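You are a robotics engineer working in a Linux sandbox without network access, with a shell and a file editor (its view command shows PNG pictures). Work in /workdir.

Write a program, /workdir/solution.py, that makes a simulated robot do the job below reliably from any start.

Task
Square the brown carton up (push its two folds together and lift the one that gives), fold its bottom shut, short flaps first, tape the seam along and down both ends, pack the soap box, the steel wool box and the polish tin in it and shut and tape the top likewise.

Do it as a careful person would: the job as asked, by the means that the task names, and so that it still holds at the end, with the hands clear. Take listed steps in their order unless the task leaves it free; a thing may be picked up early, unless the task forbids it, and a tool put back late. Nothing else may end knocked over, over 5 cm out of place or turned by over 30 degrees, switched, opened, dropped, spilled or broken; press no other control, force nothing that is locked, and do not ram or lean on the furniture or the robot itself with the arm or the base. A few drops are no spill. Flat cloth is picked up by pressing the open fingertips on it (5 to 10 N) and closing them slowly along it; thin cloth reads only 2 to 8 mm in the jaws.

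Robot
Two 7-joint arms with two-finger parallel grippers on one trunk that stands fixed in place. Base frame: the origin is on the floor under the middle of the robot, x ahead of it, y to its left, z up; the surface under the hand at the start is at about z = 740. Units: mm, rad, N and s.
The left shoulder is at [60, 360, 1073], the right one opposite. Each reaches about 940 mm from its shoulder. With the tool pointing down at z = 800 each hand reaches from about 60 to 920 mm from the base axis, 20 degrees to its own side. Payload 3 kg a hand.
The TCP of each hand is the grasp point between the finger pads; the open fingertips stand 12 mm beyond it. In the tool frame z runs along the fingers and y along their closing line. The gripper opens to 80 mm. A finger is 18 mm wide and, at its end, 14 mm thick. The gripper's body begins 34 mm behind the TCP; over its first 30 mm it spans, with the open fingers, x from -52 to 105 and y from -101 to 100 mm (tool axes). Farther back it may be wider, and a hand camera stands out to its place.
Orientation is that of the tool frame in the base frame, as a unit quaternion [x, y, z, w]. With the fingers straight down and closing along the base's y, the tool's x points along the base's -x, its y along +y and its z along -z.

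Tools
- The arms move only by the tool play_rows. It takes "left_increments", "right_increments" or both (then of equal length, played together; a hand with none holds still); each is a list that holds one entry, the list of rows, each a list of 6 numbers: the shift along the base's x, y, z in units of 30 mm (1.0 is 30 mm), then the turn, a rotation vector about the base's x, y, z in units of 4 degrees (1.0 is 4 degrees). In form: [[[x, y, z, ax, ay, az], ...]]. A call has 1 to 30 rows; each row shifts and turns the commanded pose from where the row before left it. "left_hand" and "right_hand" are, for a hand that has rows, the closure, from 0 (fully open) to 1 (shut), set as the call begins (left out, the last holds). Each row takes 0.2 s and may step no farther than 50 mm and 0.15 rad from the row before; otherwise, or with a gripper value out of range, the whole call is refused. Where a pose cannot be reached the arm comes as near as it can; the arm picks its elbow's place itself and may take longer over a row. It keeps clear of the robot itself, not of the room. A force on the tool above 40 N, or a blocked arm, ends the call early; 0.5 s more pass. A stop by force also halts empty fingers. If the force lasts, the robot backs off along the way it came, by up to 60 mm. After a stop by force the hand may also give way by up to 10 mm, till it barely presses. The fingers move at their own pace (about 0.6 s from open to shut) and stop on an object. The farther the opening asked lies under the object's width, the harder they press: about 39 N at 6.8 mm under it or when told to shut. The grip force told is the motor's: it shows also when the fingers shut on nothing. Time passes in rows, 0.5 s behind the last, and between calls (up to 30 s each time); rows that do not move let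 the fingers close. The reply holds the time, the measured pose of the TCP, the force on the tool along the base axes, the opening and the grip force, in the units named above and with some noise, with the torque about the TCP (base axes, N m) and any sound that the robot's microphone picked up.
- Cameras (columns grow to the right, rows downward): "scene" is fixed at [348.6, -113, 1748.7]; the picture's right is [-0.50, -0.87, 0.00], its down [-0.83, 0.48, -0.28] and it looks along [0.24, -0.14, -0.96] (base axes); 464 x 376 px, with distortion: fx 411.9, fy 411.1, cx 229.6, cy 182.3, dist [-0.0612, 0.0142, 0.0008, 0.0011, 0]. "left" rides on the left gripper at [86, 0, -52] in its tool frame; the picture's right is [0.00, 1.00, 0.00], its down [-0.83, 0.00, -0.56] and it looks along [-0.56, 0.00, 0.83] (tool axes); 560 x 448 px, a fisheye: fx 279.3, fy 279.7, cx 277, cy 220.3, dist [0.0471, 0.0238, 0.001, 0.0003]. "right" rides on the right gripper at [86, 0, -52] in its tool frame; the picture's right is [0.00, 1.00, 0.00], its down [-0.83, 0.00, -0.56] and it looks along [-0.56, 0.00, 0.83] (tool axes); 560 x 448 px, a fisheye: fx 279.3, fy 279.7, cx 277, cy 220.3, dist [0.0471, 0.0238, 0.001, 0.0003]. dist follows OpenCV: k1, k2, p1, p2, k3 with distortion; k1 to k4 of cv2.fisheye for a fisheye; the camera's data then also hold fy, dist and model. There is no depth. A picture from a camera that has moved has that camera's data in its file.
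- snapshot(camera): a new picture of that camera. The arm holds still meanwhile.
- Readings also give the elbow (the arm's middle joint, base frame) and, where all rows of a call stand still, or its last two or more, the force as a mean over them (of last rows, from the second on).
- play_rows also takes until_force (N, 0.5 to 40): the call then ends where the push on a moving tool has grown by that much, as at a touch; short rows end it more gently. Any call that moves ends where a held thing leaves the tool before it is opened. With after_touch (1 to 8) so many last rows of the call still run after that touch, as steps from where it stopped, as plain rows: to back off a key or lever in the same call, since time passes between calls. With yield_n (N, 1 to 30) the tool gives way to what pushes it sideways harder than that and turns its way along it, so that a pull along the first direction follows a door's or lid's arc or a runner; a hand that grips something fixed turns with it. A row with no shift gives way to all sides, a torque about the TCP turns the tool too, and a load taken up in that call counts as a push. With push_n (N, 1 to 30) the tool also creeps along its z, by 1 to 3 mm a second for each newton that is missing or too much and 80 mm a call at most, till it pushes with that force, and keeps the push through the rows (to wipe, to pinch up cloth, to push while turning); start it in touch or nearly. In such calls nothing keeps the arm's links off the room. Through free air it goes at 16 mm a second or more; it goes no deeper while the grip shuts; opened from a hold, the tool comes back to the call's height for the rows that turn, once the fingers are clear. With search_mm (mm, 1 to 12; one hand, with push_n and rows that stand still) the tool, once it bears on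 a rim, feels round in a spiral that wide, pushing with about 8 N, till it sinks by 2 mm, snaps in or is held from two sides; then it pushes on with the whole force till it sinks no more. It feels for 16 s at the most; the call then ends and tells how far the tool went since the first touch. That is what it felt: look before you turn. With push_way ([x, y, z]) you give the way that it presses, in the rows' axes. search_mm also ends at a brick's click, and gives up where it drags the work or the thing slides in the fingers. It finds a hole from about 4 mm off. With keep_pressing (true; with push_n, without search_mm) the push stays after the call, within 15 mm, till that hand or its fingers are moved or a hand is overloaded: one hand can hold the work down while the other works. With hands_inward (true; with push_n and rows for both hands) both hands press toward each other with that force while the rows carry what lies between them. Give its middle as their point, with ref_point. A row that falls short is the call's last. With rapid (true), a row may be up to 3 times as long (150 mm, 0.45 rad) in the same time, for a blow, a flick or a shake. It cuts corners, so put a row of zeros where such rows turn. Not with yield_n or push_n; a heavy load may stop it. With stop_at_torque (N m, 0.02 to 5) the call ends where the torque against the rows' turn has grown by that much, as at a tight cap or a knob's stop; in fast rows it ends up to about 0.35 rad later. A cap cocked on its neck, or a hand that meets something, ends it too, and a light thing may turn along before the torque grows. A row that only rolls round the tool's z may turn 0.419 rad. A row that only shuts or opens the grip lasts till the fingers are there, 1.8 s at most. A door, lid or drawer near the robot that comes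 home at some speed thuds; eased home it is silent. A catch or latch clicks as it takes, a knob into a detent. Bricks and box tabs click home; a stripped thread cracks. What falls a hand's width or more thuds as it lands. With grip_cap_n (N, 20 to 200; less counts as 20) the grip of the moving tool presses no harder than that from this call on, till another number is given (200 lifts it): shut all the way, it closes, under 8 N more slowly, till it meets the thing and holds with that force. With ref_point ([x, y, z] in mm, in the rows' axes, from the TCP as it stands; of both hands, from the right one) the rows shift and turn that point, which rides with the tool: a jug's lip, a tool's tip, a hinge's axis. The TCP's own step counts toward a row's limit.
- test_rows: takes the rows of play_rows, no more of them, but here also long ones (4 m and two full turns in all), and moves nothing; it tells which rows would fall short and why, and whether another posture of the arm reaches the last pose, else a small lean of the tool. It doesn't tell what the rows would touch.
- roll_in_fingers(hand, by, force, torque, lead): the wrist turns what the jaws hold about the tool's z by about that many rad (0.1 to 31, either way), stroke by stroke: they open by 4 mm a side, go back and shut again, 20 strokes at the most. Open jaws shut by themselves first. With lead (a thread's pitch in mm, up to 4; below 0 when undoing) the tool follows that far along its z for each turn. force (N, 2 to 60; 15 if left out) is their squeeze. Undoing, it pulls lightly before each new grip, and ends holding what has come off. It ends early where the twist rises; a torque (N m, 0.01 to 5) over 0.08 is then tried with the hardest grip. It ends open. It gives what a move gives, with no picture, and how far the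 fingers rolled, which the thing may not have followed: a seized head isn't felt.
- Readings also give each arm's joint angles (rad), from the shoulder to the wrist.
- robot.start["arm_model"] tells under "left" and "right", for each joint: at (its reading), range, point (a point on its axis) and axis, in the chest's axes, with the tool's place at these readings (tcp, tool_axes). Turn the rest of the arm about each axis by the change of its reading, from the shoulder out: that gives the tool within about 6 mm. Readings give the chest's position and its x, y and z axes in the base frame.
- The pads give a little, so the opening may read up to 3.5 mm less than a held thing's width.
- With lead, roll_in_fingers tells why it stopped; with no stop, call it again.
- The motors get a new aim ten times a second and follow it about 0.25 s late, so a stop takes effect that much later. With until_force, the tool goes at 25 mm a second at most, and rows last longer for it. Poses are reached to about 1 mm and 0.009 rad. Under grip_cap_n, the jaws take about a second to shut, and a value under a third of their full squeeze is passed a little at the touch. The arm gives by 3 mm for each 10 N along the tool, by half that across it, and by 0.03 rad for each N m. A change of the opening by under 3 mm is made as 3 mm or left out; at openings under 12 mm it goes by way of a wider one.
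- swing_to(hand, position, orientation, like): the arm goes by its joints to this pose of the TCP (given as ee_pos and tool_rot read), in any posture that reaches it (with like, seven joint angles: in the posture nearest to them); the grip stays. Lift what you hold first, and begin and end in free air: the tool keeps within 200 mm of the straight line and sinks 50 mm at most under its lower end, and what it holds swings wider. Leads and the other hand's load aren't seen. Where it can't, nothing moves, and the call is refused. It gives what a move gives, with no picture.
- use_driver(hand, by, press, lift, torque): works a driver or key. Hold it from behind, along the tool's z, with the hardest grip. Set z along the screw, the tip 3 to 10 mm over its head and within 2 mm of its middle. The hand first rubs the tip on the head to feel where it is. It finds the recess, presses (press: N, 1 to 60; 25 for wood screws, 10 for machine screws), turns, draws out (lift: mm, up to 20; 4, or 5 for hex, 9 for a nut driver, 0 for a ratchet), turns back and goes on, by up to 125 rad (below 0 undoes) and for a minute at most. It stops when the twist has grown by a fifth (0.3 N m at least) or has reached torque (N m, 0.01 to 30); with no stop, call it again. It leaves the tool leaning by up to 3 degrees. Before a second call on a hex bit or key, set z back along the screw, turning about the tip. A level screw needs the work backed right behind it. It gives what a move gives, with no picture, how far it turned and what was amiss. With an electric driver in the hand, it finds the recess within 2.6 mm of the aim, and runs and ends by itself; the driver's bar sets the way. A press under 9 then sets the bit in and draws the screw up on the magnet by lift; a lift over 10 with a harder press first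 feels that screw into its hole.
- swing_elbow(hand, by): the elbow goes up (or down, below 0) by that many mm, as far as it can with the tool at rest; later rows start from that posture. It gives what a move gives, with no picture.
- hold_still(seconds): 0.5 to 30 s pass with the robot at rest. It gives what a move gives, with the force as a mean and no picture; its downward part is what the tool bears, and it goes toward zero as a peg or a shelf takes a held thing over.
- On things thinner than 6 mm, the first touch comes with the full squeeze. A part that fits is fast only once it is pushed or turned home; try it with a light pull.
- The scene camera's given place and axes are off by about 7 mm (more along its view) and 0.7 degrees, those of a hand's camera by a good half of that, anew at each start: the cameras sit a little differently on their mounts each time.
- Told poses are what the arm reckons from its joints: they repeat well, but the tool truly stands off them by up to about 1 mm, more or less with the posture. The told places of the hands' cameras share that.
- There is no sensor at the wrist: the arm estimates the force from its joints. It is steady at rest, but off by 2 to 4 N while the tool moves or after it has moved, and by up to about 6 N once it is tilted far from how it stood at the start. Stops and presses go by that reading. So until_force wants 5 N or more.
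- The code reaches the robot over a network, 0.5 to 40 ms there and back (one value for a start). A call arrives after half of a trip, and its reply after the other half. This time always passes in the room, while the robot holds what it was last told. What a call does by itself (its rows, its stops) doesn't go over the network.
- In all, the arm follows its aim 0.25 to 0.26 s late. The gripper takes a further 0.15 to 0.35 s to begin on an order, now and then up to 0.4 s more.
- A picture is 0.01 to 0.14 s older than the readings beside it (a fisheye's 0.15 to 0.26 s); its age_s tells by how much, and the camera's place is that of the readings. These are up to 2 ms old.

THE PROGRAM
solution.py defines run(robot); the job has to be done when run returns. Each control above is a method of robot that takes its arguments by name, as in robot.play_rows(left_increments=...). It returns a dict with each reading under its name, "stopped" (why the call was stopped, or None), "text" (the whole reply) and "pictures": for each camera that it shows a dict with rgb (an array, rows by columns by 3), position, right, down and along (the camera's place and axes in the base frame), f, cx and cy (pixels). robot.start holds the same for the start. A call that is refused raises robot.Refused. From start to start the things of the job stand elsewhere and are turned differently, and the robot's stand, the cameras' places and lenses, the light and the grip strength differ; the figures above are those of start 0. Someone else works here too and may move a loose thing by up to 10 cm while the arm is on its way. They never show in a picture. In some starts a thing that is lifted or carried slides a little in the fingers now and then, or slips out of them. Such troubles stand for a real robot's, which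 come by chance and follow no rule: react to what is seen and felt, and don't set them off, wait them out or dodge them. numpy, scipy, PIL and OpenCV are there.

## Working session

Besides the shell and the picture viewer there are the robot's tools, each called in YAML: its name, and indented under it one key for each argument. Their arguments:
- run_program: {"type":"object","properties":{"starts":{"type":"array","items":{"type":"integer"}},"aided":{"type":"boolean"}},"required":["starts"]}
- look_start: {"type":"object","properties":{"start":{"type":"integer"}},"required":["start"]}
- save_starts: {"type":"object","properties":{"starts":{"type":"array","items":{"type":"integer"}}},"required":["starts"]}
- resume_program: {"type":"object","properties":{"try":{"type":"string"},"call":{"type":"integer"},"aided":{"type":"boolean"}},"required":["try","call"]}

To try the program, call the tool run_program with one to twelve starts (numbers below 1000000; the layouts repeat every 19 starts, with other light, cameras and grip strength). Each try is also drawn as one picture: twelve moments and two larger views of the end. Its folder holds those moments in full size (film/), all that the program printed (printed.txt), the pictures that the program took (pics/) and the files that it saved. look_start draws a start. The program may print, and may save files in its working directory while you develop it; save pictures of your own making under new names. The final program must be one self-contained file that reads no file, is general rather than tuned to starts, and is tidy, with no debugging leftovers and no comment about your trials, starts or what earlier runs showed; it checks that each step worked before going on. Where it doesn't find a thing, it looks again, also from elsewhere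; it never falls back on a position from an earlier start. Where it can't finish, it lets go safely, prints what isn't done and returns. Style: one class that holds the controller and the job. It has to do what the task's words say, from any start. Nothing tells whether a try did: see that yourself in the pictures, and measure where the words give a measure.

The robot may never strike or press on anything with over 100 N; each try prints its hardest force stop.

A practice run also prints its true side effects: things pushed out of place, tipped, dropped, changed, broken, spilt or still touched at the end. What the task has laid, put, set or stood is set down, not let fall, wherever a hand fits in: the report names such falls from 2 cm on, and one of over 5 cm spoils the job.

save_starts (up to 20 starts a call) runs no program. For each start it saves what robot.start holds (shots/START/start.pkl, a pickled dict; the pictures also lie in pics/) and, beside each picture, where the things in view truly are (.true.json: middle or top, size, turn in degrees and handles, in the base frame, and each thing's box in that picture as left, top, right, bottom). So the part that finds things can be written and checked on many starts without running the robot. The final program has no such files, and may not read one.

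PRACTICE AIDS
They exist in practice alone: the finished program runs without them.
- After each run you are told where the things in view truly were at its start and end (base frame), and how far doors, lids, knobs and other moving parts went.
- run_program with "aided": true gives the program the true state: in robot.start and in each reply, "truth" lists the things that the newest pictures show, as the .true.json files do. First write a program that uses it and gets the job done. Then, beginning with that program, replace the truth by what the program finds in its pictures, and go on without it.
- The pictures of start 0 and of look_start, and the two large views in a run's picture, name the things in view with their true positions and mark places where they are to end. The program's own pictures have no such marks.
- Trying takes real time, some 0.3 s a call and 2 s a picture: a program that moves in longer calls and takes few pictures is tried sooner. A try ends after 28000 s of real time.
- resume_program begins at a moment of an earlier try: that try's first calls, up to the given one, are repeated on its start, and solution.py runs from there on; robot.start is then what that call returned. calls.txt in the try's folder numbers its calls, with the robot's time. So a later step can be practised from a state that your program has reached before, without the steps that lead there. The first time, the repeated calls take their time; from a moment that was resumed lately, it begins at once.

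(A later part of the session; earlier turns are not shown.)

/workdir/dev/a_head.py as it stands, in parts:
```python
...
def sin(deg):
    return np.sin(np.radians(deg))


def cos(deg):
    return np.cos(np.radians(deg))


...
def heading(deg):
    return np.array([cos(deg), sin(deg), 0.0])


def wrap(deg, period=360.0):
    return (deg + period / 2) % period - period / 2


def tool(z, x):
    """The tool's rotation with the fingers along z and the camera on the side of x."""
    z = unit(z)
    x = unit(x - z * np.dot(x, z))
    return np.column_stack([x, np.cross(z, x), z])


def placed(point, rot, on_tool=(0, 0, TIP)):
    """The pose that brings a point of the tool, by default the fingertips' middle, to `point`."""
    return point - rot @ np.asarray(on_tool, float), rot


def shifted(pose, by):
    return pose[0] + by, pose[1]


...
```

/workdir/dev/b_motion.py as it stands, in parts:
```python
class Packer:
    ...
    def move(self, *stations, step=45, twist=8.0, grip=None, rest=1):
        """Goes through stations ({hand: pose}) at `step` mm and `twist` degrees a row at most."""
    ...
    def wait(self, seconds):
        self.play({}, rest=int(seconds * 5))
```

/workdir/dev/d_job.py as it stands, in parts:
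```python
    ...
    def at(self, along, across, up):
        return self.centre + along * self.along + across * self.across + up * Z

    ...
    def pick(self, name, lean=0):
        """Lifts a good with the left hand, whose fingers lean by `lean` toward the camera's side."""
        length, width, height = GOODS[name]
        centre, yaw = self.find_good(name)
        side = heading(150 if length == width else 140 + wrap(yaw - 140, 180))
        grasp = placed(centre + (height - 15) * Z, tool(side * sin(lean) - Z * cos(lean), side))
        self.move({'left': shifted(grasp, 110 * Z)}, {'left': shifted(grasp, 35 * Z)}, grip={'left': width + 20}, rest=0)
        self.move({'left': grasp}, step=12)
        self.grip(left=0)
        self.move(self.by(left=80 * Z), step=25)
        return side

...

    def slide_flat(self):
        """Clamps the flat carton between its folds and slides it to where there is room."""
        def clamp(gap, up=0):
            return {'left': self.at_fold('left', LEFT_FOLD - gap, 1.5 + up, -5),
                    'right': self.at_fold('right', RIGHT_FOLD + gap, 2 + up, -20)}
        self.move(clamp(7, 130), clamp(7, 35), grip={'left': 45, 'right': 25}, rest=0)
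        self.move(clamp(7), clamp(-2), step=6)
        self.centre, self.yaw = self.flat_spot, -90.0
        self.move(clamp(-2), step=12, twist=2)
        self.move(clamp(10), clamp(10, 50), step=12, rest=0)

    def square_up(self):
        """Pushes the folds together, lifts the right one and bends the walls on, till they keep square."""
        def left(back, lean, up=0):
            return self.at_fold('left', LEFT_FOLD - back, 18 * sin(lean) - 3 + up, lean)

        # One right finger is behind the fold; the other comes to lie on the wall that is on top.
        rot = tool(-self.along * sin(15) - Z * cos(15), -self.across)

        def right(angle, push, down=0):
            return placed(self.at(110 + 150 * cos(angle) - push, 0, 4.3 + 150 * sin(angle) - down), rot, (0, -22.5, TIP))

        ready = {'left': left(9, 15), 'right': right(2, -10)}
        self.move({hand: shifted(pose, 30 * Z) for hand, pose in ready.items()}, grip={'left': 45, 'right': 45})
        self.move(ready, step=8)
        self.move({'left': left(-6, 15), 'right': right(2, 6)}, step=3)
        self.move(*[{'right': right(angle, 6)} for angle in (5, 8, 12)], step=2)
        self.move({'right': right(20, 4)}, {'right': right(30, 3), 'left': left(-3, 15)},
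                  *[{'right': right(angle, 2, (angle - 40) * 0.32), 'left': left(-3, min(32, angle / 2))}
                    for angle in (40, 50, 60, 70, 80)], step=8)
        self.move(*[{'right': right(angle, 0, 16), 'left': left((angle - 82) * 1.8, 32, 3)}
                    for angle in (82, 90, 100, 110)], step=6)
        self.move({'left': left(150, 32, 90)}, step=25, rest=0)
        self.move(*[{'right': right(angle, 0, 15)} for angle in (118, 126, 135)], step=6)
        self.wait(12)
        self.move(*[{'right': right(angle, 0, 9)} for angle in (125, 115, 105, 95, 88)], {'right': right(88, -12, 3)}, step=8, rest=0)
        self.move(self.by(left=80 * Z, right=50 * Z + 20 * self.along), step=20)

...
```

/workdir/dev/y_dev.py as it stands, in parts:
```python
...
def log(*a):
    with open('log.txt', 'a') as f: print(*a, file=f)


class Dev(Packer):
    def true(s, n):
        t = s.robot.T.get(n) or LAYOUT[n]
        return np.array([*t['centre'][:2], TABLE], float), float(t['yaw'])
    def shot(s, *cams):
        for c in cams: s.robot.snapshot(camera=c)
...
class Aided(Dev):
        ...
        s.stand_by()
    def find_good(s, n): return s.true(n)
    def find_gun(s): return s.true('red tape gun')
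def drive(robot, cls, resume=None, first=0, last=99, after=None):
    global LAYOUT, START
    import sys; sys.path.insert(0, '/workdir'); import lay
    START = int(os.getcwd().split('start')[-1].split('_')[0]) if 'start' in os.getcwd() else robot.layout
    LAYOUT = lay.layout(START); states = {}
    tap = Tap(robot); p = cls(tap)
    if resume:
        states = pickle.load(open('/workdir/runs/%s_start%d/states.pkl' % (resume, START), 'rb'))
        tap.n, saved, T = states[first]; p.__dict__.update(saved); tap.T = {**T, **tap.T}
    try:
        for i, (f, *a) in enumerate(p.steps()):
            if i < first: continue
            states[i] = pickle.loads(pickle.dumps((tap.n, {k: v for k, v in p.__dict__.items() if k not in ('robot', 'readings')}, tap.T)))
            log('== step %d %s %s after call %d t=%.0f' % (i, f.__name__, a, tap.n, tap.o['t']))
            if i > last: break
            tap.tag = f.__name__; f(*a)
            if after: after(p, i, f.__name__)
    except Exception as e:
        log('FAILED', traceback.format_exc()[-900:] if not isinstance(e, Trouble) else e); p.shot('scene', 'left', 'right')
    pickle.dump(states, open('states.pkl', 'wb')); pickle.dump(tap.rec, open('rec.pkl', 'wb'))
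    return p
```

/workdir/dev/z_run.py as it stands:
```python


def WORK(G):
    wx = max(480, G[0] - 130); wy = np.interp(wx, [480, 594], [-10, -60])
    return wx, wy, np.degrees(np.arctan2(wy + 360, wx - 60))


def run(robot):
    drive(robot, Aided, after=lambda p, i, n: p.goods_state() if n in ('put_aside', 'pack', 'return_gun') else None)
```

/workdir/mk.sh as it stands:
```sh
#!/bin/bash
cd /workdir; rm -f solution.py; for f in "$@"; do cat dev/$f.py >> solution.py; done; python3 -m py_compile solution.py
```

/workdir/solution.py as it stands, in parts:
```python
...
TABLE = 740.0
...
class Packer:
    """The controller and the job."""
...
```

run_program:
  starts: [9,18,11,7]
  aided: true

```text
start 9: the program ran to its end; ended at 63 s after 34 calls; force stops 1, the hardest at 40 N; side effects: none; picture: runs/020_start9/film.png
truly, at the start (base frame, mm): brown carton middle [593.0, -142.0, 742.0], turned -113.0 degrees; soap box middle [680.0, 79.0, 757.0], turned -169.0 degrees; brown carton inside top [552.0, -124.0, 818.0], turned -113.0 degrees; steel wool box middle [537.0, 79.0, 760.0], turned 134.0 degrees; polish tin middle [403.0, -63.0, 756.0], turned -105.0 degrees; brown carton back bottom flap middle [452.0, -245.0, 751.0], turned to 0.0 degrees (shut 90.0, open 0.0); brown carton back wall middle [534.0, -280.0, 751.0], turned to 178.0 degrees (shut 90.0, open 0.0); orange cloth middle [763.0, 230.0, 766.0], its own corners [[837.0, 193.0, 743.0], [753.0, 278.0, 743.0], [665.0, 285.0, 743.0], [762.0, 106.0, 743.0]], 28% lying open; brown carton back top flap middle [616.0, -315.0, 751.0], turned to 0.0 degrees (shut 90.0, open 0.0); brown carton front bottom flap middle [512.0, -107.0, 742.0], turned to 0.0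 degrees (shut 90.0, open 0.0); brown carton left bottom flap middle [529.0, -76.0, 748.0], turned to 0.0 degrees (shut 90.0, open 0.0); red tape gun middle [574.0, -536.0, 769.0], turned 10.0 degrees; brown carton left wall middle [607.0, -110.0, 748.0], turned to 2.0 degrees (shut 90.0, open 0.0); brown carton front top flap middle [675.0, -177.0, 742.0], turned to 0.0 degrees (shut 90.0, open 0.0); brown carton left top flap middle [685.0, -143.0, 748.0], turned to 0.0 degrees (shut 90.0, open 0.0)
truly, at the end (base frame, mm): brown carton middle [480.0, -8.0, 742.0], turned -90.0 degrees; soap box middle [440.0, 331.0, 757.0], turned -180.0 degrees; brown carton inside top [436.0, -8.0, 818.0], turned -90.0 degrees; steel wool box middle [551.0, 391.0, 760.0], turned 180.0 degrees; brown carton right wall middle [480.0, -193.0, 744.0], turned to 2.0 degrees (shut 90.0, open 0.0); brown carton left wall middle [480.0, 27.0, 748.0], turned to 2.0 degrees (shut 90.0, open 0.0); brown carton back wall middle [480.0, -158.0, 751.0], turned to 178.0 degrees (shut 90.0, open 0.0); brown carton right bottom flap middle [395.0, -193.0, 744.0], turned to -0.0 degrees (shut 90.0, open 0.0); brown carton right top flap middle [565.0, -193.0, 744.0], turned to -0.0 degrees (shut 90.0, open 0.0); brown carton left top flap middle [565.0, 27.0, 748.0], turned to 0.0 degrees (shut 90.0, open 0.0); brown carton left bottom flap middle [395.0, 27.0, 748.0], turned to 0.0 degrees (shut 90.0, open 0.0); brown carton back bottom flap middle [391.0, -158.0, 751.0], turned to 0.0 degrees (shut 90.0, open 0.0); brown carton back top flap middle [569.0, -158.0, 751.0], turned to 0.0 degrees (shut 90.0, open 0.0); brown carton front top flap middle [569.0, -8.0, 742.0], turned to 0.0 degrees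 (shut 90.0, open 0.0); brown carton front bottom flap middle [392.0, -8.0, 742.0], turned to 0.0 degrees (shut 90.0, open 0.0); red tape gun middle [574.0, -536.0, 769.0], turned 10.0 degrees
truly, parts that move: brown carton back bottom flap turns from 90 (shut) to 0 (open) degrees: 0 at the start, 0 to 0 on the way, 0 at the end; brown carton back wall turns from 90 (shut) to 0 (open) degrees: 178 at the start, 178 to 178 on the way, 178 at the end; brown carton back top flap turns from 90 (shut) to 0 (open) degrees: 0 at the start, 0 to 0 on the way, 0 at the end; brown carton front bottom flap turns from 90 (shut) to 0 (open) degrees: 0 at the start, 0 to 0 on the way, 0 at the end; brown carton left bottom flap turns from 90 (shut) to 0 (open) degrees: 0 at the start, 0 to 0 on the way, 0 at the end; brown carton left wall turns from 90 (shut) to 0 (open) degrees: 2 at the start, 2 to 2 on the way, 2 at the end; brown carton front top flap turns from 90 (shut) to 0 (open) degrees: 0 at the start, 0 to 0 on the way, 0 at the end; brown carton left top flap turns from 90 (shut) to 0 (open) degrees: 0 at the start, 0 to 0 on the way, 0 at the end

start 18: the program ran to its end; ended at 52 s after 29 calls; force stops 1, the hardest at 40 N; side effects: none; picture: runs/020_start18/film.png
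truly, at the start (base frame, mm): brown carton middle [421.0, -221.0, 742.0], turned -76.0 degrees; soap box middle [525.0, 120.0, 757.0], turned -98.0 degrees; brown carton inside top [378.0, -232.0, 818.0], turned -76.0 degrees; steel wool box middle [493.0, -12.0, 760.0], turned -25.0 degrees; polish tin middle [337.0, 95.0, 756.0], turned 177.0 degrees; brown carton back wall middle [457.0, -367.0, 751.0], turned to 178.0 degrees (shut 90.0, open 0.0); brown carton left wall middle [413.0, -187.0, 748.0], turned to 2.0 degrees (shut 90.0, open 0.0); brown carton front top flap middle [507.0, -200.0, 742.0], turned to 0.0 degrees (shut 90.0, open 0.0); brown carton back top flap middle [543.0, -346.0, 751.0], turned to 0.0 degrees (shut 90.0, open 0.0); brown carton left top flap middle [495.0, -167.0, 748.0], turned to 0.0 degrees (shut 90.0, open 0.0); brown carton front bottom flap middle [335.0, -242.0, 742.0], turned to 0.0 degrees (shut 90.0, open 0.0); brown carton back bottom flap middle [370.0, -388.0, 751.0], turned to 0.0 degrees (shut 90.0, open 0.0); brown carton left bottom flap middle [330.0, -207.0, 748.0], turned to 0.0 degrees (shut 90.0, open 0.0); orange cloth middle [713.0, 230.0, 766.0], its own corners [[787.0, 193.0, 743.0], [703.0, 278.0, 743.0], [615.0, 285.0, 743.0], [712.0, 106.0, 743.0]], 28% lying open; red tape gun middle [524.0, -536.0, 769.0], turned 10.0 degrees; carton leaflet middle [780.0, -136.0, 873.0], turned -85.0 degrees
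truly, at the end (base frame, mm): brown carton middle [421.0, -221.0, 742.0], turned -76.0 degrees; brown carton inside top [378.0, -232.0, 818.0], turned -76.0 degrees; steel wool box middle [549.0, 389.0, 760.0], turned -1.0 degrees; red tape gun middle [526.0, -537.0, 769.0], turned 11.0 degrees; brown carton left wall middle [413.0, -187.0, 748.0], turned to 2.0 degrees (shut 90.0, open 0.0); brown carton right wall middle [465.0, -401.0, 744.0], turned to 2.0 degrees (shut 90.0, open 0.0); brown carton back wall middle [457.0, -367.0, 751.0], turned to 178.0 degrees (shut 90.0, open 0.0); brown carton left bottom flap middle [330.0, -207.0, 748.0], turned to 0.0 degrees (shut 90.0, open 0.0); brown carton left top flap middle [495.0, -167.0, 748.0], turned to 0.0 degrees (shut 90.0, open 0.0); brown carton right bottom flap middle [382.0, -421.0, 744.0], turned to -0.0 degrees (shut 90.0, open 0.0); brown carton back top flap middle [543.0, -346.0, 751.0], turned to 0.0 degrees (shut 90.0, open 0.0); brown carton back bottom flap middle [370.0, -388.0, 751.0], turned to 0.0 degrees (shut 90.0, open 0.0); brown carton front bottom flap middle [335.0, -242.0, 742.0], turned to 0.0 degrees (shut 90.0, open 0.0); brown carton front top flap middle [507.0, -200.0, 742.0], turned to 0.0 degrees (shut 90.0, open 0.0); carton leaflet middle [780.0, -136.0, 873.0], turned -85.0 degrees
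truly, parts that move: brown carton back wall turns from 90 (shut) to 0 (open) degrees: 178 at the start, 178 to 178 on the way, 178 at the end; brown carton left wall turns from 90 (shut) to 0 (open) degrees: 2 at the start, 2 to 2 on the way, 2 at the end; brown carton front top flap turns from 90 (shut) to 0 (open) degrees: 0 at the start, 0 to 0 on the way, 0 at the end; brown carton back top flap turns from 90 (shut) to 0 (open) degrees: 0 at the start, 0 to 0 on the way, 0 at the end; brown carton left top flap turns from 90 (shut) to 0 (open) degrees: 0 at the start, 0 to 0 on the way, 0 at the end; brown carton front bottom flap turns from 90 (shut) to 0 (open) degrees: 0 at the start, 0 to 0 on the way, 0 at the end; brown carton back bottom flap turns from 90 (shut) to 0 (open) degrees: 0 at the start, 0 to 0 on the way, 0 at the end; brown carton left bottom flap turns from 90 (shut) to 0 (open) degrees: 0 at the start, 0 to 0 on the way, 0 at the end

start 11: the program ran to its end; ended at 60 s after 35 calls; force stops 1, the hardest at 40 N; side effects: none; picture: runs/020_start11/film.png
truly, at the start (base frame, mm): brown carton middle [660.0, -5.0, 742.0], turned -90.0 degrees; soap box middle [705.0, 173.0, 757.0], turned 142.0 degrees; brown carton inside top [615.0, -5.0, 818.0], turned -90.0 degrees; steel wool box middle [642.0, 293.0, 760.0], turned 139.0 degrees; polish tin middle [545.0, 182.0, 756.0], turned 101.0 degrees; brown carton back bottom flap middle [571.0, -155.0, 751.0], turned to 0.0 degrees (shut 90.0, open 0.0); brown carton back wall middle [660.0, -155.0, 751.0], turned to 178.0 degrees (shut 90.0, open 0.0); brown carton front bottom flap middle [571.0, -5.0, 742.0], turned to 0.0 degrees (shut 90.0, open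 0.0); brown carton left bottom flap middle [575.0, 30.0, 748.0], turned to 0.0 degrees (shut 90.0, open 0.0); brown carton back top flap middle [749.0, -155.0, 751.0], turned to 0.0 degrees (shut 90.0, open 0.0); brown carton left wall middle [660.0, 30.0, 748.0], turned to 2.0 degrees (shut 90.0, open 0.0); red tape gun middle [724.0, -386.0, 769.0], turned 10.0 degrees; brown carton front top flap middle [749.0, -5.0, 742.0], turned to 0.0 degrees (shut 90.0, open 0.0); brown carton left top flap middle [745.0, 30.0, 748.0], turned to 0.0 degrees (shut 90.0, open 0.0)
truly, at the end (base frame, mm): brown carton middle [595.0, 65.0, 742.0], turned -90.0 degrees; soap box middle [554.0, 404.0, 757.0], turned -180.0 degrees; brown carton inside top [550.0, 65.0, 818.0], turned -90.0 degrees; steel wool box middle [706.0, 270.0, 760.0], turned 141.0 degrees; brown carton left wall middle [595.0, 100.0, 748.0], turned to 2.0 degrees (shut 90.0, open 0.0); brown carton back wall middle [595.0, -85.0, 751.0], turned to 178.0 degrees (shut 90.0, open 0.0); brown carton right bottom flap middle [510.0, -120.0, 744.0], turned to -0.0 degrees (shut 90.0, open 0.0); brown carton left top flap middle [680.0, 100.0, 748.0], turned to 0.0 degrees (shut 90.0, open 0.0); brown carton left bottom flap middle [510.0, 100.0, 748.0], turned to 0.0 degrees (shut 90.0, open 0.0); brown carton back bottom flap middle [506.0, -85.0, 751.0], turned to 0.0 degrees (shut 90.0, open 0.0); brown carton back top flap middle [684.0, -85.0, 751.0], turned to 0.0 degrees (shut 90.0, open 0.0); brown carton front top flap middle [684.0, 65.0, 742.0], turned to 0.0 degrees (shut 90.0, open 0.0); brown carton front bottom flap middle [506.0, 65.0, 742.0], turned to 0.0 degrees (shut 90.0, open 0.0);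 red tape gun middle [724.0, -386.0, 769.0], turned 10.0 degrees; orange cloth middle [913.0, 380.0, 766.0], its own corners [[987.0, 343.0, 743.0], [904.0, 427.0, 743.0], [816.0, 435.0, 743.0], [912.0, 256.0, 743.0]], 28% lying open; carton leaflet middle [989.0, -80.0, 873.0], turned -90.0 degrees
truly, parts that move: brown carton back bottom flap turns from 90 (shut) to 0 (open) degrees: 0 at the start, 0 to 0 on the way, 0 at the end; brown carton back wall turns from 90 (shut) to 0 (open) degrees: 178 at the start, 178 to 178 on the way, 178 at the end; brown carton front bottom flap turns from 90 (shut) to 0 (open) degrees: 0 at the start, 0 to 0 on the way, 0 at the end; brown carton left bottom flap turns from 90 (shut) to 0 (open) degrees: 0 at the start, 0 to 0 on the way, 0 at the end; brown carton back top flap turns from 90 (shut) to 0 (open) degrees: 0 at the start, 0 to 0 on the way, 0 at the end; brown carton left wall turns from 90 (shut) to 0 (open) degrees: 2 at the start, 2 to 2 on the way, 2 at the end; brown carton front top flap turns from 90 (shut) to 0 (open) degrees: 0 at the start, 0 to 0 on the way, 0 at the end; brown carton left top flap turns from 90 (shut) to 0 (open) degrees: 0 at the start, 0 to 0 on the way, 0 at the end

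start 7: the program ran to its end; ended at 42 s after 24 calls; force stops 0; side effects: none; picture: runs/020_start7/film.png
truly, at the start (base frame, mm): brown carton middle [596.0, -45.0, 742.0], turned -65.0 degrees; soap box middle [791.0, 126.0, 757.0], turned 63.0 degrees; brown carton inside top [556.0, -64.0, 818.0], turned -65.0 degrees; steel wool box middle [671.0, 261.0, 760.0], turned -85.0 degrees; polish tin middle [499.0, 142.0, 756.0], turned 133.0 degrees; brown carton back bottom flap middle [579.0, -219.0, 751.0], turned to 0.0 degrees (shut 90.0, open 0.0); brown carton back wall middle [659.0, -182.0, 751.0], turned to 178.0 degrees (shut 90.0, open 0.0); red tape gun middle [674.0, -386.0, 769.0], turned 10.0 degrees; brown carton front bottom flap middle [516.0, -83.0, 742.0], turned to 0.0 degrees (shut 90.0, open 0.0); brown carton back top flap middle [740.0, -144.0, 751.0], turned to 0.0 degrees (shut 90.0, open 0.0); brown carton left bottom flap middle [504.0, -49.0, 748.0], turned to 0.0 degrees (shut 90.0, open 0.0); brown carton left wall middle [581.0, -14.0, 748.0], turned to 2.0 degrees (shut 90.0, open 0.0); brown carton left top flap middle [659.0, 22.0, 748.0], turned to 0.0 degrees (shut 90.0, open 0.0); brown carton front top flap middle [677.0, -8.0, 742.0], turned to 0.0 degrees (shut 90.0, open 0.0)
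truly, at the end (base frame, mm): brown carton middle [596.0, -45.0, 742.0], turned -65.0 degrees; soap box middle [505.0, 404.0, 757.0], turned -180.0 degrees; brown carton inside top [556.0, -64.0, 818.0], turned -65.0 degrees; steel wool box middle [614.0, 465.0, 760.0], turned 0.0 degrees; polish tin middle [501.0, 139.0, 756.0], turned 134.0 degrees; brown carton left wall middle [581.0, -14.0, 748.0], turned to 2.0 degrees (shut 90.0, open 0.0); brown carton left bottom flap middle [504.0, -49.0, 748.0], turned to 0.0 degrees (shut 90.0, open 0.0); brown carton left top flap middle [659.0, 22.0, 748.0], turned to 0.0 degrees (shut 90.0, open 0.0); brown carton front bottom flap middle [516.0, -83.0, 742.0], turned to 0.0 degrees (shut 90.0, open 0.0); brown carton front top flap middle [677.0, -8.0, 742.0], turned to 0.0 degrees (shut 90.0, open 0.0); brown carton back bottom flap middle [579.0, -219.0, 751.0], turned to 0.0 degrees (shut 90.0, open 0.0); brown carton back wall middle [659.0, -182.0, 751.0], turned to 178.0 degrees (shut 90.0, open 0.0); brown carton back top flap middle [740.0, -144.0, 751.0], turned to 0.0 degrees (shut 90.0, open 0.0); red tape gun middle [674.0, -386.0, 769.0], turned 10.0 degrees; orange cloth middle [863.0, 380.0, 766.0], its own corners [[937.0, 343.0, 743.0], [853.0, 428.0, 743.0], [765.0, 435.0, 743.0], [862.0, 256.0, 743.0]], 28% lying open
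truly, parts that move: brown carton back bottom flap turns from 90 (shut) to 0 (open) degrees: 0 at the start, 0 to 0 on the way, 0 at the end; brown carton back wall turns from 90 (shut) to 0 (open) degrees: 178 at the start, 178 to 178 on the way, 178 at the end; brown carton front bottom flap turns from 90 (shut) to 0 (open) degrees: 0 at the start, 0 to 0 on the way, 0 at the end; brown carton back top flap turns from 90 (shut) to 0 (open) degrees: 0 at the start, 0 to 0 on the way, 0 at the end; brown carton left bottom flap turns from 90 (shut) to 0 (open) degrees: 0 at the start, 0 to 0 on the way, 0 at the end; brown carton left wall turns from 90 (shut) to 0 (open) degrees: 2 at the start, 2 to 2 on the way, 2 at the end; brown carton left top flap turns from 90 (shut) to 0 (open) degrees: 0 at the start, 0 to 0 on the way, 0 at the end; brown carton front top flap turns from 90 (shut) to 0 (open) degrees: 0 at the start, 0 to 0 on the way, 0 at the end
```

```bash
cd /workdir && cat > lg <<'E'
#!/bin/bash
# lg RUN START [fromstep] [tostep]
cd /workdir; R=runs/$1_start$2
awk -v a=${3:-0} -v b=${4:-99} '/^== step/{s=$3} s>=a && s<=b' $R/log.txt | sed 's/  */ /g; s/\[ /[/g; s/ B0,0,0,[0?] T0,0,0,[0?]//; s/\.0\b//g; s/B?,?,?,? T?,?,?,? W?//'
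E
./lg 020 9 4; ./lg 020 18 4; ./lg 020 11 2 3;  ./lg 020 7 3
```

```text
== step 4 slide_flat [] after call 25 t=45
slide_fla @26 L F[1,1,0] w45 R F[-1,-2,2] w25 | [593,-142,742] y-113 t0 W2
slide_fla @27 L F[3,6,3] w45 R F[-4,-8,3] w25 | [594,-139,742] y-113 t0 W2
slide_fla @28 L F[0,8,3] w45 R F[1,-10,5] w25 | [481,-8,742] y-90 t0 W2
slide_fla @29 L F[0,0,0] w45 R F[-4,-1,2] w25 | [480,-8,742] y-90 t0 W2
== step 5 square_up [] after call 29 t=58
square_up @30 L F[-2,0,0] w45 R F[-2,-2,1] w45 | [480,-8,742] y-90 t0 W2
square_up @31 L F[-1,0,0] w45 R F[0,-2,0] w45 | [480,-8,742] y-90 t0 W2
 note: stopped in row 5 (left hand): the force on the tool passed its limit at 40 N (the readings are from after the stop); the commanded pose is now the measured one
FAILED stopped in row 5 (left hand): the force on the tool passed its limit at 40 N (the readings are from after the stop); the commanded pose is now the measured one
== step 4 slide_flat [] after call 25 t=48
slide_fla @26 L F[0,1,1] w45 R F[-1,2,1] w25 | [421,-221,742] y-76 t0 W2
 note: stopped in row 17 (right hand): the force on the tool passed its limit at 40 N (the readings are from after the stop); the commanded pose is now the measured one
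FAILED stopped in row 17 (right hand): the force on the tool passed its limit at 40 N (the readings are from after the stop); the commanded pose is now the measured one
== step 2 put_aside ['steel wool box'] after call 9 t=16
put_aside @10 L F[-1,-1,1] w73 R F[0,1,0] w80 | [660,-5,742] y-90 t0 B0,0,0,? T?,0,0,? W2
put_aside @11 L F[0,1,1] w73 R F[0,1,0] w80 | [660,-5,742] y-90 t0 B0,0,0,? T?,0,0,? W2
put_aside @12 L F[0,1,1] w0 R F[0,1,0] w80 | [660,-5,742] y-90 t0 B0,0,0,? T?,0,0,? W2
put_aside @13 L F[-1,0,0] w0 R F[0,1,0] w80 | [660,-5,742] y-90 t0 B0,0,0,? T?,0,0,? W2
put_aside @14 L F[-1,1,2] w0 R F[0,0,0] w80 | [660,-5,742] y-90 t0 B0,?,0,? T?,?,0,? W2
put_aside @15 L F[-1,0,1] w0 R F[0,-1,0] w80 | [660,-5,742] y-90 t0 B0,?,0,? T?,?,0,? W2
put_aside @16 L F[0,1,0] w72 R F[-1,0,0] w80 | [660,-5,742] y-90 t0 B0,?,0,? T?,?,0,? W2
put_aside @17 L F[0,0,0] w72 R F[0,1,1] w80 | [660,-5,742] y-90 t0 B0,?,?,? T?,?,?,? W?
 goods soap [554, 404, 757] y-180 t0; stee [706, 270, 760] y141 t0; poli [545, 182, 756] y101 t0; red [724, -386, 769] y10 t0;
== step 3 put_aside ['polish tin'] after call 17 t=30
put_aside @18 L F[-1,0,0] w76 R F[0,0,0] w80 | [660,-5,742] y-90 t0 W2
put_aside @19 L F[-2,0,1] w76 R F[0,0,0] w80 | [660,-5,742] y-90 t0 W2
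put_aside @20 L F[-2,0,1] w55 R F[0,1,0] w80 | [660,-5,742] y-90 t0 W2
put_aside @21 L F[-1,-1,1] w55 R F[0,0,0] w80 | [660,-5,742] y-90 t0 W2
put_aside @22 L F[1,0,-1] w55 R F[0,0,0] w80 | [660,-5,742] y-90 t0 B0,?,?,? T?,?,?,? W?
put_aside @23 L F[-1,-1,0] w55 R F[0,0,0] w80 | [660,-5,742] y-90 t0 B0,?,?,? T?,?,?,? W?
put_aside @24 L F[-1,-1,1] w76 R F[0,0,0] w80 | [660,-5,742] y-90 t0 B0,?,?,? T?,?,?,? W?
put_aside @25 L F[-1,0,1] w76 R F[-1,0,0] w80 | [660,-5,742] y-90 t0 B0,?,?,? T?,?,?,? W?
 goods soap [554, 404, 757] y-180 t0; stee [706, 270, 760] y141 t0; poli [553, 525, 756] y131 t0; red [724, -386, 769] y10 t0;
== step 3 put_aside ['polish tin'] after call 17 t=35
put_aside @18 L F[1,0,0] w76 R F[1,-2,1] w80 | [596,-45,742] y-65 t0 W2
put_aside @19 L F[1,0,2] w76 R F[1,0,0] w80 | [596,-45,742] y-65 t0 W2
put_aside @20 L F[1,0,2] w55 R F[1,0,1] w80 | [596,-45,742] y-65 t0 W2
put_aside @21 L F[0,-1,0] w0 R F[0,0,2] w80 | [596,-45,742] y-65 t0 W2
 note: stopped in row 4 (left hand): the held thing left the tool; the commanded pose is now the measured one
FAILED stopped in row 4 (left hand): the held thing left the tool; the commanded pose is now the measured one
```

```bash
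cd /workdir && sed -n '/^def run/,$p' runs/005_start9/solution.py | head -40; sed -n '/^def run/,$p' runs/004_start9/solution.py | head -30;  cat runs/005_start9/log.txt | sed 's/  */ /g' | cut -c1-200 | head -12
```

```text
def run(robot):
    b = Bot(robot)
    def tool(inw, tilt):
        t=np.radians(tilt); return frame(inw*np.sin(t)-Z*np.cos(t), x=-inw)
    tip = np.array([-9,0,12.])
    for zl,zr,tl,tr in [(1.5,9.5,15,15),(1.5,3,15,-5),(1,8,15,15),(1.5,2,0,0)]:
        c = b.truth['brown carton']; C = np.array(c['centre']); C[2]=740
        a = rot(Z, c['yaw'])@X
        RL, RR = tool(a,tl), tool(-a,tr)
        L = lambda s,z: (C+s*a+z*Z-RL@tip, RL); R = lambda s,z: (C+s*a+z*Z-RR@tip, RR)
        def st(t):
            o=t
            for h in ('left','right'):
                p,M=b.pose(h); p=p+M@tip-C; f=b.force(h); o+=' %s tip %.1f %.1f F %.1f %.1f'%(h[0],p@a,p[2],f@a,f[2])
            b.log(o,b.truth['brown carton left wall']['now'],b.truth['brown carton']['tilt'],b.truth['brown carton']['centre'][2],'@',b.n)
        b.log('----',zl,zr,tl,tr)
        b.move(left=L(-118,30), right=R(270,30), grip={'left':45,'right':45}, hold=1)
        b.move(left=L(-118,-2), right=R(270,-2), step=5, hold=2); st('table')
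        b.move(left=L(-118,zl), right=R(270,zr), step=5, hold=2); st('up')
        for d in (0,3,6):
            b.move(left=L(-110+d,zl), right=R(260-d,zr), step=2, hold=2); st('push%d'%d)
        ok=False
        for th in (3,5,8,12):
            t=np.radians(th)
            b.move(left=L(-110+d,zl), right=R(110+150*np.cos(t)-d,zr+150*(np.sin(t)-.035)), step=2, hold=2); st('arc%d'%th)
        if b.truth['brown carton left wall']['now']>5:
            for th,d in ((20,4),(30,3),(45,3),(60,2),(75,2),(90,2),(100,2)):
                t=np.radians(th)
                b.move(left=L(-110+d,zl), right=R(110+150*np.cos(t)-d,zr+150*(np.sin(t)-.035)), step=5, hold=2); st('arc%d'%th)
            b.snap('scene'); b.snap('right')
            ok=True
        b.move(left=b.cmd['left'], right=(b.cmd['right'][0]+a*25,RR), step=3, hold=2); st('rel')
        b.move(left=L(-125,40), right=(b.cmd['right'][0]+Z*40,RR), step=10, hold=2); st('rel')
        if ok: 
            b.snap('scene'); b.state()
            break
        b.sync('left'); b.sync('right')
def run(robot):
    b = Bot(robot)
    c = b.truth['brown carton']; C = np.array(c['centre']); C[2]=740
    a = rot(Z, c['yaw'])@X
    def tool(inw, tilt):
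        t=np.radians(tilt); return frame(inw*np.sin(t)-Z*np.cos(t), x=-inw)
    RL, RR = tool(a,12), tool(-a,8)
    tip = np.array([-9,0,12.])
    L = lambda p: (p-RL@tip, RL); R = lambda p: (p-RR@tip, RR)
    b.move(left=L(C-120*a+80*Z), right=R(C+272*a+80*Z), grip={'left':45,'right':45}, hold=1); b.state('above')
    b.snap('left'); b.snap('right'); b.snap('scene')
    b.move(left=L(C-120*a+10*Z), right=R(C+272*a+10*Z), hold=2); b.state('low')
    b.move(left=L(C-120*a-10*Z), step=2, until_force=5); b.state('touch'); b.log(b.pose('left')[0]+RL@tip)
    b.move(right=R(C+272*a-10*Z), step=2, until_force=5); b.state('touch'); b.log(b.pose('right')[0]+RR@tip)
    zl=(b.pose('left')[0]+RL@tip)[2]-740+1.5; zr=(b.pose('right')[0]+RR@tip)[2]-740+1.5
    b.move(left=L(C-120*a+zl*Z), right=R(C+272*a+zr*Z), hold=2); b.state('low')
    b.move(left=L(C-110*a+zl*Z), step=3, hold=2); b.state('in')
    b.move(right=R(C+245*a+zr*Z), step=2, until_force=8); b.state('push')
    p=b.pose('right')[0]+RR@tip; b.log((p-C)@a, p[2])
    b.snap('right'); b.snap('scene')
    th0=2
    for th1 in (10,20,40,60,80,90):
        path=[R(p+150*(a*(np.cos(t)-1)+Z*(np.sin(t)-0.035))-a*1.5) for t in np.radians(np.linspace(th0,th1,6)[1:])]
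        b.play({'right':path+[path[-1]]*2}); th0=th1; b.state('arc%d'%th1)
    b.snap('scene'); b.state()
    b.move(right=(b.cmd['right'][0]+a*30+Z*30,RR),step=5,hold=2); b.state('rel')
    b.snap('scene'); b.snap('right'); b.state()
---- 1.5 9.5 15 15
table l tip -117.4 4.8 F -0.3 13.4 r tip 269.7 5.0 F -1.3 20.2 2.0 0 742.0 @ 2
up l tip -117.4 4.8 F -0.4 7.8 r tip 270.7 9.4 F 0.9 -0.2 2.0 0 742.0 @ 3
push0 l tip -112.8 4.8 F -6.7 6.6 r tip 260.5 9.9 F 2.2 -0.3 2.0 0 742.0 @ 4
push3 l tip -109.9 4.8 F -6.9 7.2 r tip 258.4 9.3 F 5.9 1.4 2.0 0 742.0 @ 5
push6 l tip -109.8 4.7 F -12.7 7.8 r tip 258.4 9.3 F 12.2 1.8 2.0 0 742.0 @ 6
arc3 l tip -109.8 4.7 F -12.9 7.9 r tip 258.4 12.2 F 12.9 0.5 2.0 0 743.0 @ 7
arc5 l tip -109.8 4.7 F -12.7 7.8 r tip 258.0 17.7 F 12.3 1.0 2.0 1 744.0 @ 8
arc8 l tip -109.8 4.7 F -13.0 7.9 r tip 257.5 25.5 F 11.9 0.2 6.6 0 743.0 @ 9
arc12 l tip -109.8 4.7 F -12.8 8.0 r tip 255.4 35.8 F 10.6 -0.3 12.2 0 742.0 @ 10
arc20 l tip -109.8 4.7 F -9.3 7.7 r tip 249.8 55.8 F 10.1 0.4 20.4 0 742.0 @ 11
arc30 l tip -109.8 4.8 F -6.0 7.4 r tip 239.4 78.7 F 7.8 0.3 30.2 0 742.0 @ 12
```

```bash
cd /workdir
python3 - <<'E'
s=open('dev/d_job.py').read()
i=s.index("    def slide_flat"); j=s.index("    def square_up")
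s=s[:i]+'''    def slide_flat(self):
        """Presses on the flat carton with both hands and slides it to where there is room."""
        def press(up):
            return {'left': placed(self.at(-60, 0, 9 + up), tool(-Z, -self.along)),
                    'right': placed(self.at(190, 0, 11 + up), tool(-Z, self.along))}
        self.move(press(130), press(12), grip={'left': 70, 'right': 70}, rest=0)
        self.move(press(-3), step=2)
        self.centre, self.yaw = self.flat_spot, -90.0
        self.move(press(-3), step=12, twist=2)
        self.move(press(50), step=15, rest=0)

'''+s[j:]
s=s.replace("18 * sin(lean) - 3 + up","18 * sin(lean) - 2 + up")
s=s.replace("""        self.move({hand: shifted(pose, 30 * Z) for hand, pose in ready.items()}, grip={'left': 45, 'right': 45})
        self.move(ready, step=8)
""","""        self.move(*[{hand: shifted(pose, up * Z) for hand, pose in ready.items()} for up in (45, 10)], grip={'left': 45, 'right': 45})
        self.move(ready, step=2)
""")
s=s.replace("""        centre, yaw = self.find_good(name)
        side = heading(150 if length == width else 140 + wrap(yaw - 140, 180))
        grasp = placed(centre + (height - 15) * Z, tool(side * sin(lean) - Z * cos(lean), side))
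        self.move({'left': shifted(grasp, 110 * Z)}, {'left': shifted(grasp, 35 * Z)}, grip={'left': width + 20}, rest=0)
        self.move({'left': grasp}, step=12)
""","""        for _ in range(2):
            centre, yaw = self.find_good(name)
            side = heading(150 if length == width else 140 + wrap(yaw - 140, 180))
            grasp = placed(centre + (height - 15) * Z, tool(side * sin(lean) - Z * cos(lean), side))
            self.move({'left': shifted(grasp, 80 * Z)}, grip={'left': width + 20}, rest=0)
        self.move({'left': grasp}, step=16)
""")
open('dev/d_job.py','w').write(s)
s=open('dev/y_dev.py').read()
s=s.replace("tap.tag = f.__name__; f(*a)\n","""tap.tag = f.__name__
            try: f(*a)
            except Trouble as e:
                if 'left the tool' not in str(e): raise
                log('RETRY'); p.wait(1); f(*a)
""")
open('dev/y_dev.py','w').write(s)
E
./mk.sh a_head b_motion d_job y_dev z_run
```

```text
(no output)
```

run_program:
  starts: [9]
  aided: true

```text
start 9: the program ran to its end; ended at 67 s after 38 calls; force stops 1, the hardest at 40 N; side effects: none; picture: runs/021_start9/film.png
truly, at the start (base frame, mm): brown carton middle [593.0, -142.0, 742.0], turned -113.0 degrees; soap box middle [680.0, 79.0, 757.0], turned -169.0 degrees; brown carton inside top [552.0, -124.0, 818.0], turned -113.0 degrees; steel wool box middle [537.0, 79.0, 760.0], turned 134.0 degrees; polish tin middle [403.0, -63.0, 756.0], turned -105.0 degrees; brown carton back bottom flap middle [452.0, -245.0, 751.0], turned to 0.0 degrees (shut 90.0, open 0.0); brown carton back wall middle [534.0, -280.0, 751.0], turned to 178.0 degrees (shut 90.0, open 0.0); orange cloth middle [763.0, 230.0, 766.0], its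 own corners [[837.0, 193.0, 743.0], [753.0, 278.0, 743.0], [665.0, 285.0, 743.0], [762.0, 106.0, 743.0]], 28% lying open; brown carton back top flap middle [616.0, -315.0, 751.0], turned to 0.0 degrees (shut 90.0, open 0.0); brown carton front bottom flap middle [512.0, -107.0, 742.0], turned to 0.0 degrees (shut 90.0, open 0.0); brown carton left bottom flap middle [529.0, -76.0, 748.0], turned to 0.0 degrees (shut 90.0, open 0.0); red tape gun middle [574.0, -536.0, 769.0], turned 10.0 degrees; brown carton left wall middle [607.0, -110.0, 748.0], turned to 2.0 degrees (shut 90.0, open 0.0); brown carton front top flap middle [675.0, -177.0, 742.0], turned to 0.0 degrees (shut 90.0, open 0.0); brown carton left top flap middle [685.0, -143.0, 748.0], turned to 0.0 degrees (shut 90.0, open 0.0)
truly, at the end (base frame, mm): brown carton middle [484.0, -10.0, 742.0], turned -91.0 degrees; soap box middle [440.0, 331.0, 757.0], turned 180.0 degrees; brown carton inside top [439.0, -9.0, 818.0], turned -91.0 degrees; steel wool box middle [550.0, 391.0, 760.0], turned -180.0 degrees; brown carton left wall middle [484.0, 25.0, 748.0], turned to 2.0 degrees (shut 90.0, open 0.0); brown carton back wall middle [482.0, -160.0, 751.0], turned to 178.0 degrees (shut 90.0, open 0.0); brown carton right bottom flap middle [396.0, -194.0, 744.0], turned to 0.0 degrees (shut 90.0, open 0.0); brown carton left bottom flap middle [399.0, 27.0, 748.0], turned to 0.0 degrees (shut 90.0, open 0.0); brown carton left top flap middle [569.0, 24.0, 748.0], turned to 0.0 degrees (shut 90.0, open 0.0); brown carton back bottom flap middle [393.0, -158.0, 751.0], turned to 0.0 degrees (shut 90.0, open 0.0); brown carton back top flap middle [571.0, -161.0, 751.0], turned to 0.0 degrees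 (shut 90.0, open 0.0); brown carton front bottom flap middle [395.0, -8.0, 742.0], turned to 0.1 degrees (shut 90.0, open 0.0); brown carton front top flap middle [573.0, -11.0, 742.0], turned to 0.0 degrees (shut 90.0, open 0.0); red tape gun middle [574.0, -536.0, 769.0], turned 10.0 degrees; orange cloth middle [763.0, 230.0, 766.0], its own corners [[837.0, 193.0, 743.0], [753.0, 278.0, 743.0], [665.0, 285.0, 743.0], [762.0, 106.0, 743.0]], 28% lying open; carton leaflet middle [881.0, -204.0, 873.0], turned -91.0 degrees
truly, parts that move: brown carton back bottom flap turns from 90 (shut) to 0 (open) degrees: 0 at the start, 0 to 0 on the way, 0 at the end; brown carton back wall turns from 90 (shut) to 0 (open) degrees: 178 at the start, 178 to 178 on the way, 178 at the end; brown carton back top flap turns from 90 (shut) to 0 (open) degrees: 0 at the start, 0 to 0 on the way, 0 at the end; brown carton front bottom flap turns from 90 (shut) to 0 (open) degrees: 0 at the start, 0 to 0.1 on the way, 0.1 at the end; brown carton left bottom flap turns from 90 (shut) to 0 (open) degrees: 0 at the start, 0 to 0 on the way, 0 at the end; brown carton left wall turns from 90 (shut) to 0 (open) degrees: 2 at the start, 2 to 2 on the way, 2 at the end; brown carton front top flap turns from 90 (shut) to 0 (open) degrees: 0 at the start, 0 to 0 on the way, 0 at the end; brown carton left top flap turns from 90 (shut) to 0 (open) degrees: 0 at the start, 0 to 0 on the way, 0 at the end
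```

```bash
cd /workdir && ./lg 021 9 4
```

```text
== step 4 slide_flat [] after call 28 t=48
slide_fla @29 L F[1,0,0] w70 R F[-1,-2,1] w70 | [593,-142,742] y-113 t0 W2
slide_fla @30 L F[-1,1,7] w70 R F[-4,0,15] w70 | [593,-142,742] y-113 t0 W2
slide_fla @31 L F[2,-2,8] w70 R F[2,-6,15] w70 | [484,-12,742] y-90 t0 W2
slide_fla @32 L F[-1,0,1] w70 R F[-1,-1,0] w70 | [484,-11,742] y-91 t0 W2
== step 5 square_up [] after call 32 t=60
square_up @33 L F[-2,-2,1] w45 R F[0,0,1] w45 | [484,-11,742] y-91 t0 W2
square_up @34 L F[-5,-1,9] w45 R F[-1,-1,2] w45 | [484,-11,742] y-91 t0 W2
square_up @35 L F[-3,-3,0] w45 R F[-1,0,1] w45 | [484,-10,742] y-91 t0 W2
 note: stopped in row 4 (left hand): the force on the tool passed its limit at 40 N (the readings are from after the stop); the commanded pose is now the measured one
FAILED stopped in row 4 (left hand): the force on the tool passed its limit at 40 N (the readings are from after the stop); the commanded pose is now the measured one
```

```bash
cd /workdir && cat > rs <<'E'
#!/bin/bash
# rs RUN FIRST LAST  -> solution.py that resumes
cd /workdir; sed -i "s/^RESUME = .*/RESUME = dict(resume=$( [ "$1" = - ] && echo None || echo \'$1\' ), first=$2, last=$3)/" dev/z_run.py; ./mk.sh $(cat parts) y_dev z_run
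E
chmod +x rs; echo a_head b_motion d_job > parts
python3 - <<'E'
s=open('dev/d_job.py').read()
s=s.replace("18 * sin(lean) - 2 + up","18 * sin(lean) + 2.2 + up")
s=s.replace("left(9, 15)","left(9, 0)").replace("left(-6, 15)","left(-6, 0)").replace("left(-3, 15)","left(-3, 0)").replace("left(-3, min(32, angle / 2))","left(-3, (angle - 30) / 2.5)")
s=s.replace("(angle - 82) * 1.8, 32, 3)","(angle - 82) * 2, 20)").replace("left(150, 32, 90)","left(150, 20, 90)")
s=s.replace("190, 0, 11 + up","190, 0, 12.5 + up").replace("-60, 0, 9 + up","-60, 0, 8 + up")
open('dev/d_job.py','w').write(s)
s=open('dev/z_run.py').read()
s=s.replace("def run(robot):\n    drive(robot, Aided, ","RESUME = 0\n\n\ndef run(robot):\n    drive(robot, Aided, **RESUME, ")
open('dev/z_run.py','w').write(s)
s=open('dev/y_dev.py').read()
s=s.replace("    def find_good(s, n): return","""    def square_up(s):
        s.centre, s.yaw = s.true('brown carton'); Packer.square_up(s)
    def locate(s, cam='scene'):
        s.shot(cam); T = s.robot.T; l, r = (np.array(T['brown carton %s wall' % w]['centre'], float) for w in ('left', 'right'))
        f, b = (np.array(T[w]['centre'], float) for w in ('brown carton', 'brown carton back wall'))
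        c = (l + r + f + b) / 4; c[2] = TABLE; yaw = s.yaw + wrap(np.degrees(np.arctan2(*(l - r)[1::-1])) - s.yaw, 180)
        log('   located: off', c - s.centre, round(yaw - s.yaw, 1)); s.centre, s.yaw = c, yaw
    def stand_bottom_up(s): s.locate(); Packer.stand_bottom_up(s)
    def carry_to(s): s.locate(); Packer.carry_to(s)
    def fold_short_flaps(s, *a): s.locate(); Packer.fold_short_flaps(s, *a)
    def fold_long_flaps(s, *a): s.locate(); Packer.fold_long_flaps(s, *a)
    def tape(s, *a): s.locate(); Packer.tape(s, *a)
    def turn_upright(s): s.locate(); Packer.turn_upright(s)
    def spread_long_flaps(s, *a): s.locate(); Packer.spread_long_flaps(s, *a)
    def pack(s, *a): s.locate(); Packer.pack(s, *a)
    def find_good(s, n): return""")
open('dev/y_dev.py','w').write(s)
E
./rs 021 5 10
```

```text
(no output)
```

resume_program:
  try: "021_start9"
  call: 32
  aided: true

```text
start 9: the program ran to its end; ended at 78 s after 9 calls; force stops 1, the hardest at 42 N; side effects: stock box right is still touched; stock box back is still touched; stock box left is still touched; picture: runs/022_start9/film.png
truly, at the start (base frame, mm): brown carton middle [593.0, -142.0, 742.0], turned -113.0 degrees; soap box middle [680.0, 79.0, 757.0], turned -169.0 degrees; brown carton inside top [552.0, -124.0, 818.0], turned -113.0 degrees; steel wool box middle [537.0, 79.0, 760.0], turned 134.0 degrees; polish tin middle [403.0, -63.0, 756.0], turned -105.0 degrees; brown carton back bottom flap middle [452.0, -245.0, 751.0], turned to 0.0 degrees (shut 90.0, open 0.0); brown carton back wall middle [534.0, -280.0, 751.0], turned to 178.0 degrees (shut 90.0, open 0.0); orange cloth middle [763.0, 230.0, 766.0], its own corners [[837.0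, 193.0, 743.0], [753.0, 278.0, 743.0], [665.0, 285.0, 743.0], [762.0, 106.0, 743.0]], 28% lying open; brown carton back top flap middle [616.0, -315.0, 751.0], turned to 0.0 degrees (shut 90.0, open 0.0); brown carton front bottom flap middle [512.0, -107.0, 742.0], turned to 0.0 degrees (shut 90.0, open 0.0); brown carton left bottom flap middle [529.0, -76.0, 748.0], turned to 0.0 degrees (shut 90.0, open 0.0); red tape gun middle [574.0, -536.0, 769.0], turned 10.0 degrees; brown carton left wall middle [607.0, -110.0, 748.0], turned to 2.0 degrees (shut 90.0, open 0.0); brown carton front top flap middle [675.0, -177.0, 742.0], turned to 0.0 degrees (shut 90.0, open 0.0); brown carton left top flap middle [685.0, -143.0, 748.0], turned to 0.0 degrees (shut 90.0, open 0.0)
truly, at the end (base frame, mm): brown carton middle [486.0, -10.0, 742.0], turned -91.0 degrees; soap box middle [440.0, 331.0, 757.0], turned 180.0 degrees; steel wool box middle [550.0, 391.0, 760.0], turned -180.0 degrees; brown carton left wall middle [488.0, 86.0, 817.0], turned to 78.0 degrees (shut 90.0, open 0.0); brown carton right wall middle [484.0, -137.0, 817.0], turned to 78.0 degrees (shut 90.0, open 0.0); brown carton back wall middle [486.0, -41.0, 892.0], turned to 102.0 degrees (shut 90.0, open 0.0); brown carton left top flap middle [572.0, 85.0, 817.0], turned to 0.0 degrees (shut 90.0, open 0.0); brown carton left bottom flap middle [403.0, 87.0, 817.0], turned to 0.0 degrees (shut 90.0, open 0.0); brown carton right bottom flap middle [400.0, -136.0, 817.0], turned to 0.0 degrees (shut 90.0, open 0.0); brown carton right top flap middle [569.0, -138.0, 817.0], turned to -0.0 degrees (shut 90.0, open 0.0); brown carton back bottom flap middle [397.0, -40.0, 892.0], turned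 to 0.0 degrees (shut 90.0, open 0.0); brown carton back top flap middle [575.0, -42.0, 892.0], turned to 0.0 degrees (shut 90.0, open 0.0); brown carton front top flap middle [575.0, -11.0, 742.0], turned to 0.2 degrees (shut 90.0, open 0.0); brown carton front bottom flap middle [397.0, -9.0, 742.0], turned to 0.1 degrees (shut 90.0, open 0.0); orange cloth middle [763.0, 230.0, 766.0], its own corners [[837.0, 193.0, 743.0], [753.0, 278.0, 743.0], [665.0, 285.0, 743.0], [762.0, 106.0, 743.0]], 28% lying open; carton leaflet middle [881.0, -204.0, 873.0], turned -91.0 degrees
truly, parts that move: brown carton back bottom flap turns from 90 (shut) to 0 (open) degrees: 0 at the start, 0 to 0 on the way, 0 at the end; brown carton back wall turns from 90 (shut) to 0 (open) degrees: 178 at the start, 100.5 to 178 on the way, 102 at the end; brown carton back top flap turns from 90 (shut) to 0 (open) degrees: 0 at the start, 0 to 0 on the way, 0 at the end; brown carton front bottom flap turns from 90 (shut) to 0 (open) degrees: 0 at the start, 0 to 0.1 on the way, 0.1 at the end; brown carton left bottom flap turns from 90 (shut) to 0 (open) degrees: 0 at the start, 0 to 0 on the way, 0 at the end; brown carton left wall turns from 90 (shut) to 0 (open) degrees: 2 at the start, 2 to 79.6 on the way, 78 at the end; brown carton front top flap turns from 90 (shut) to 0 (open) degrees: 0 at the start, 0 to 0.2 on the way, 0.2 at the end; brown carton left top flap turns from 90 (shut) to 0 (open) degrees: 0 at the start, 0 to 0 on the way, 0 at the end
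```

```bash
cd /workdir && ./lg 022 9 4
```

```text
== step 5 square_up [] after call 32 t=60
square_up @33 L F[-1,-1,2] w45 R F[0,0,2] w45 | [484,-11,742] y-91 t0 W2
square_up @34 L F[-1,-1,2] w45 R F[-1,-2,2] w45 | [484,-11,742] y-91 t0 W2
square_up @35 L F[-2,13,3] w45 R F[-1,-14,0] w47 | [484,-11,742] y-91 t0 W2
square_up @36 L F[0,13,3] w45 R F[0,-15,0] w47 | [484,-11,742] y-91 t0 W11
square_up @37 L F[-2,23,0] w45 R F[-5,-21,28] w47 | [485,-11,745] y-91 t2 W79
square_up @38 L F[-1,3,0] w45 R F[-1,-5,1] w46 | [486,-10,742] y-91 t0 W78
 note: stopped in row 2 (right hand): the force on the tool passed its limit at 42 N (the readings are from after the stop); the commanded pose is now the measured one
FAILED stopped in row 2 (right hand): the force on the tool passed its limit at 42 N (the readings are from after the stop); the commanded pose is now the measured one
```

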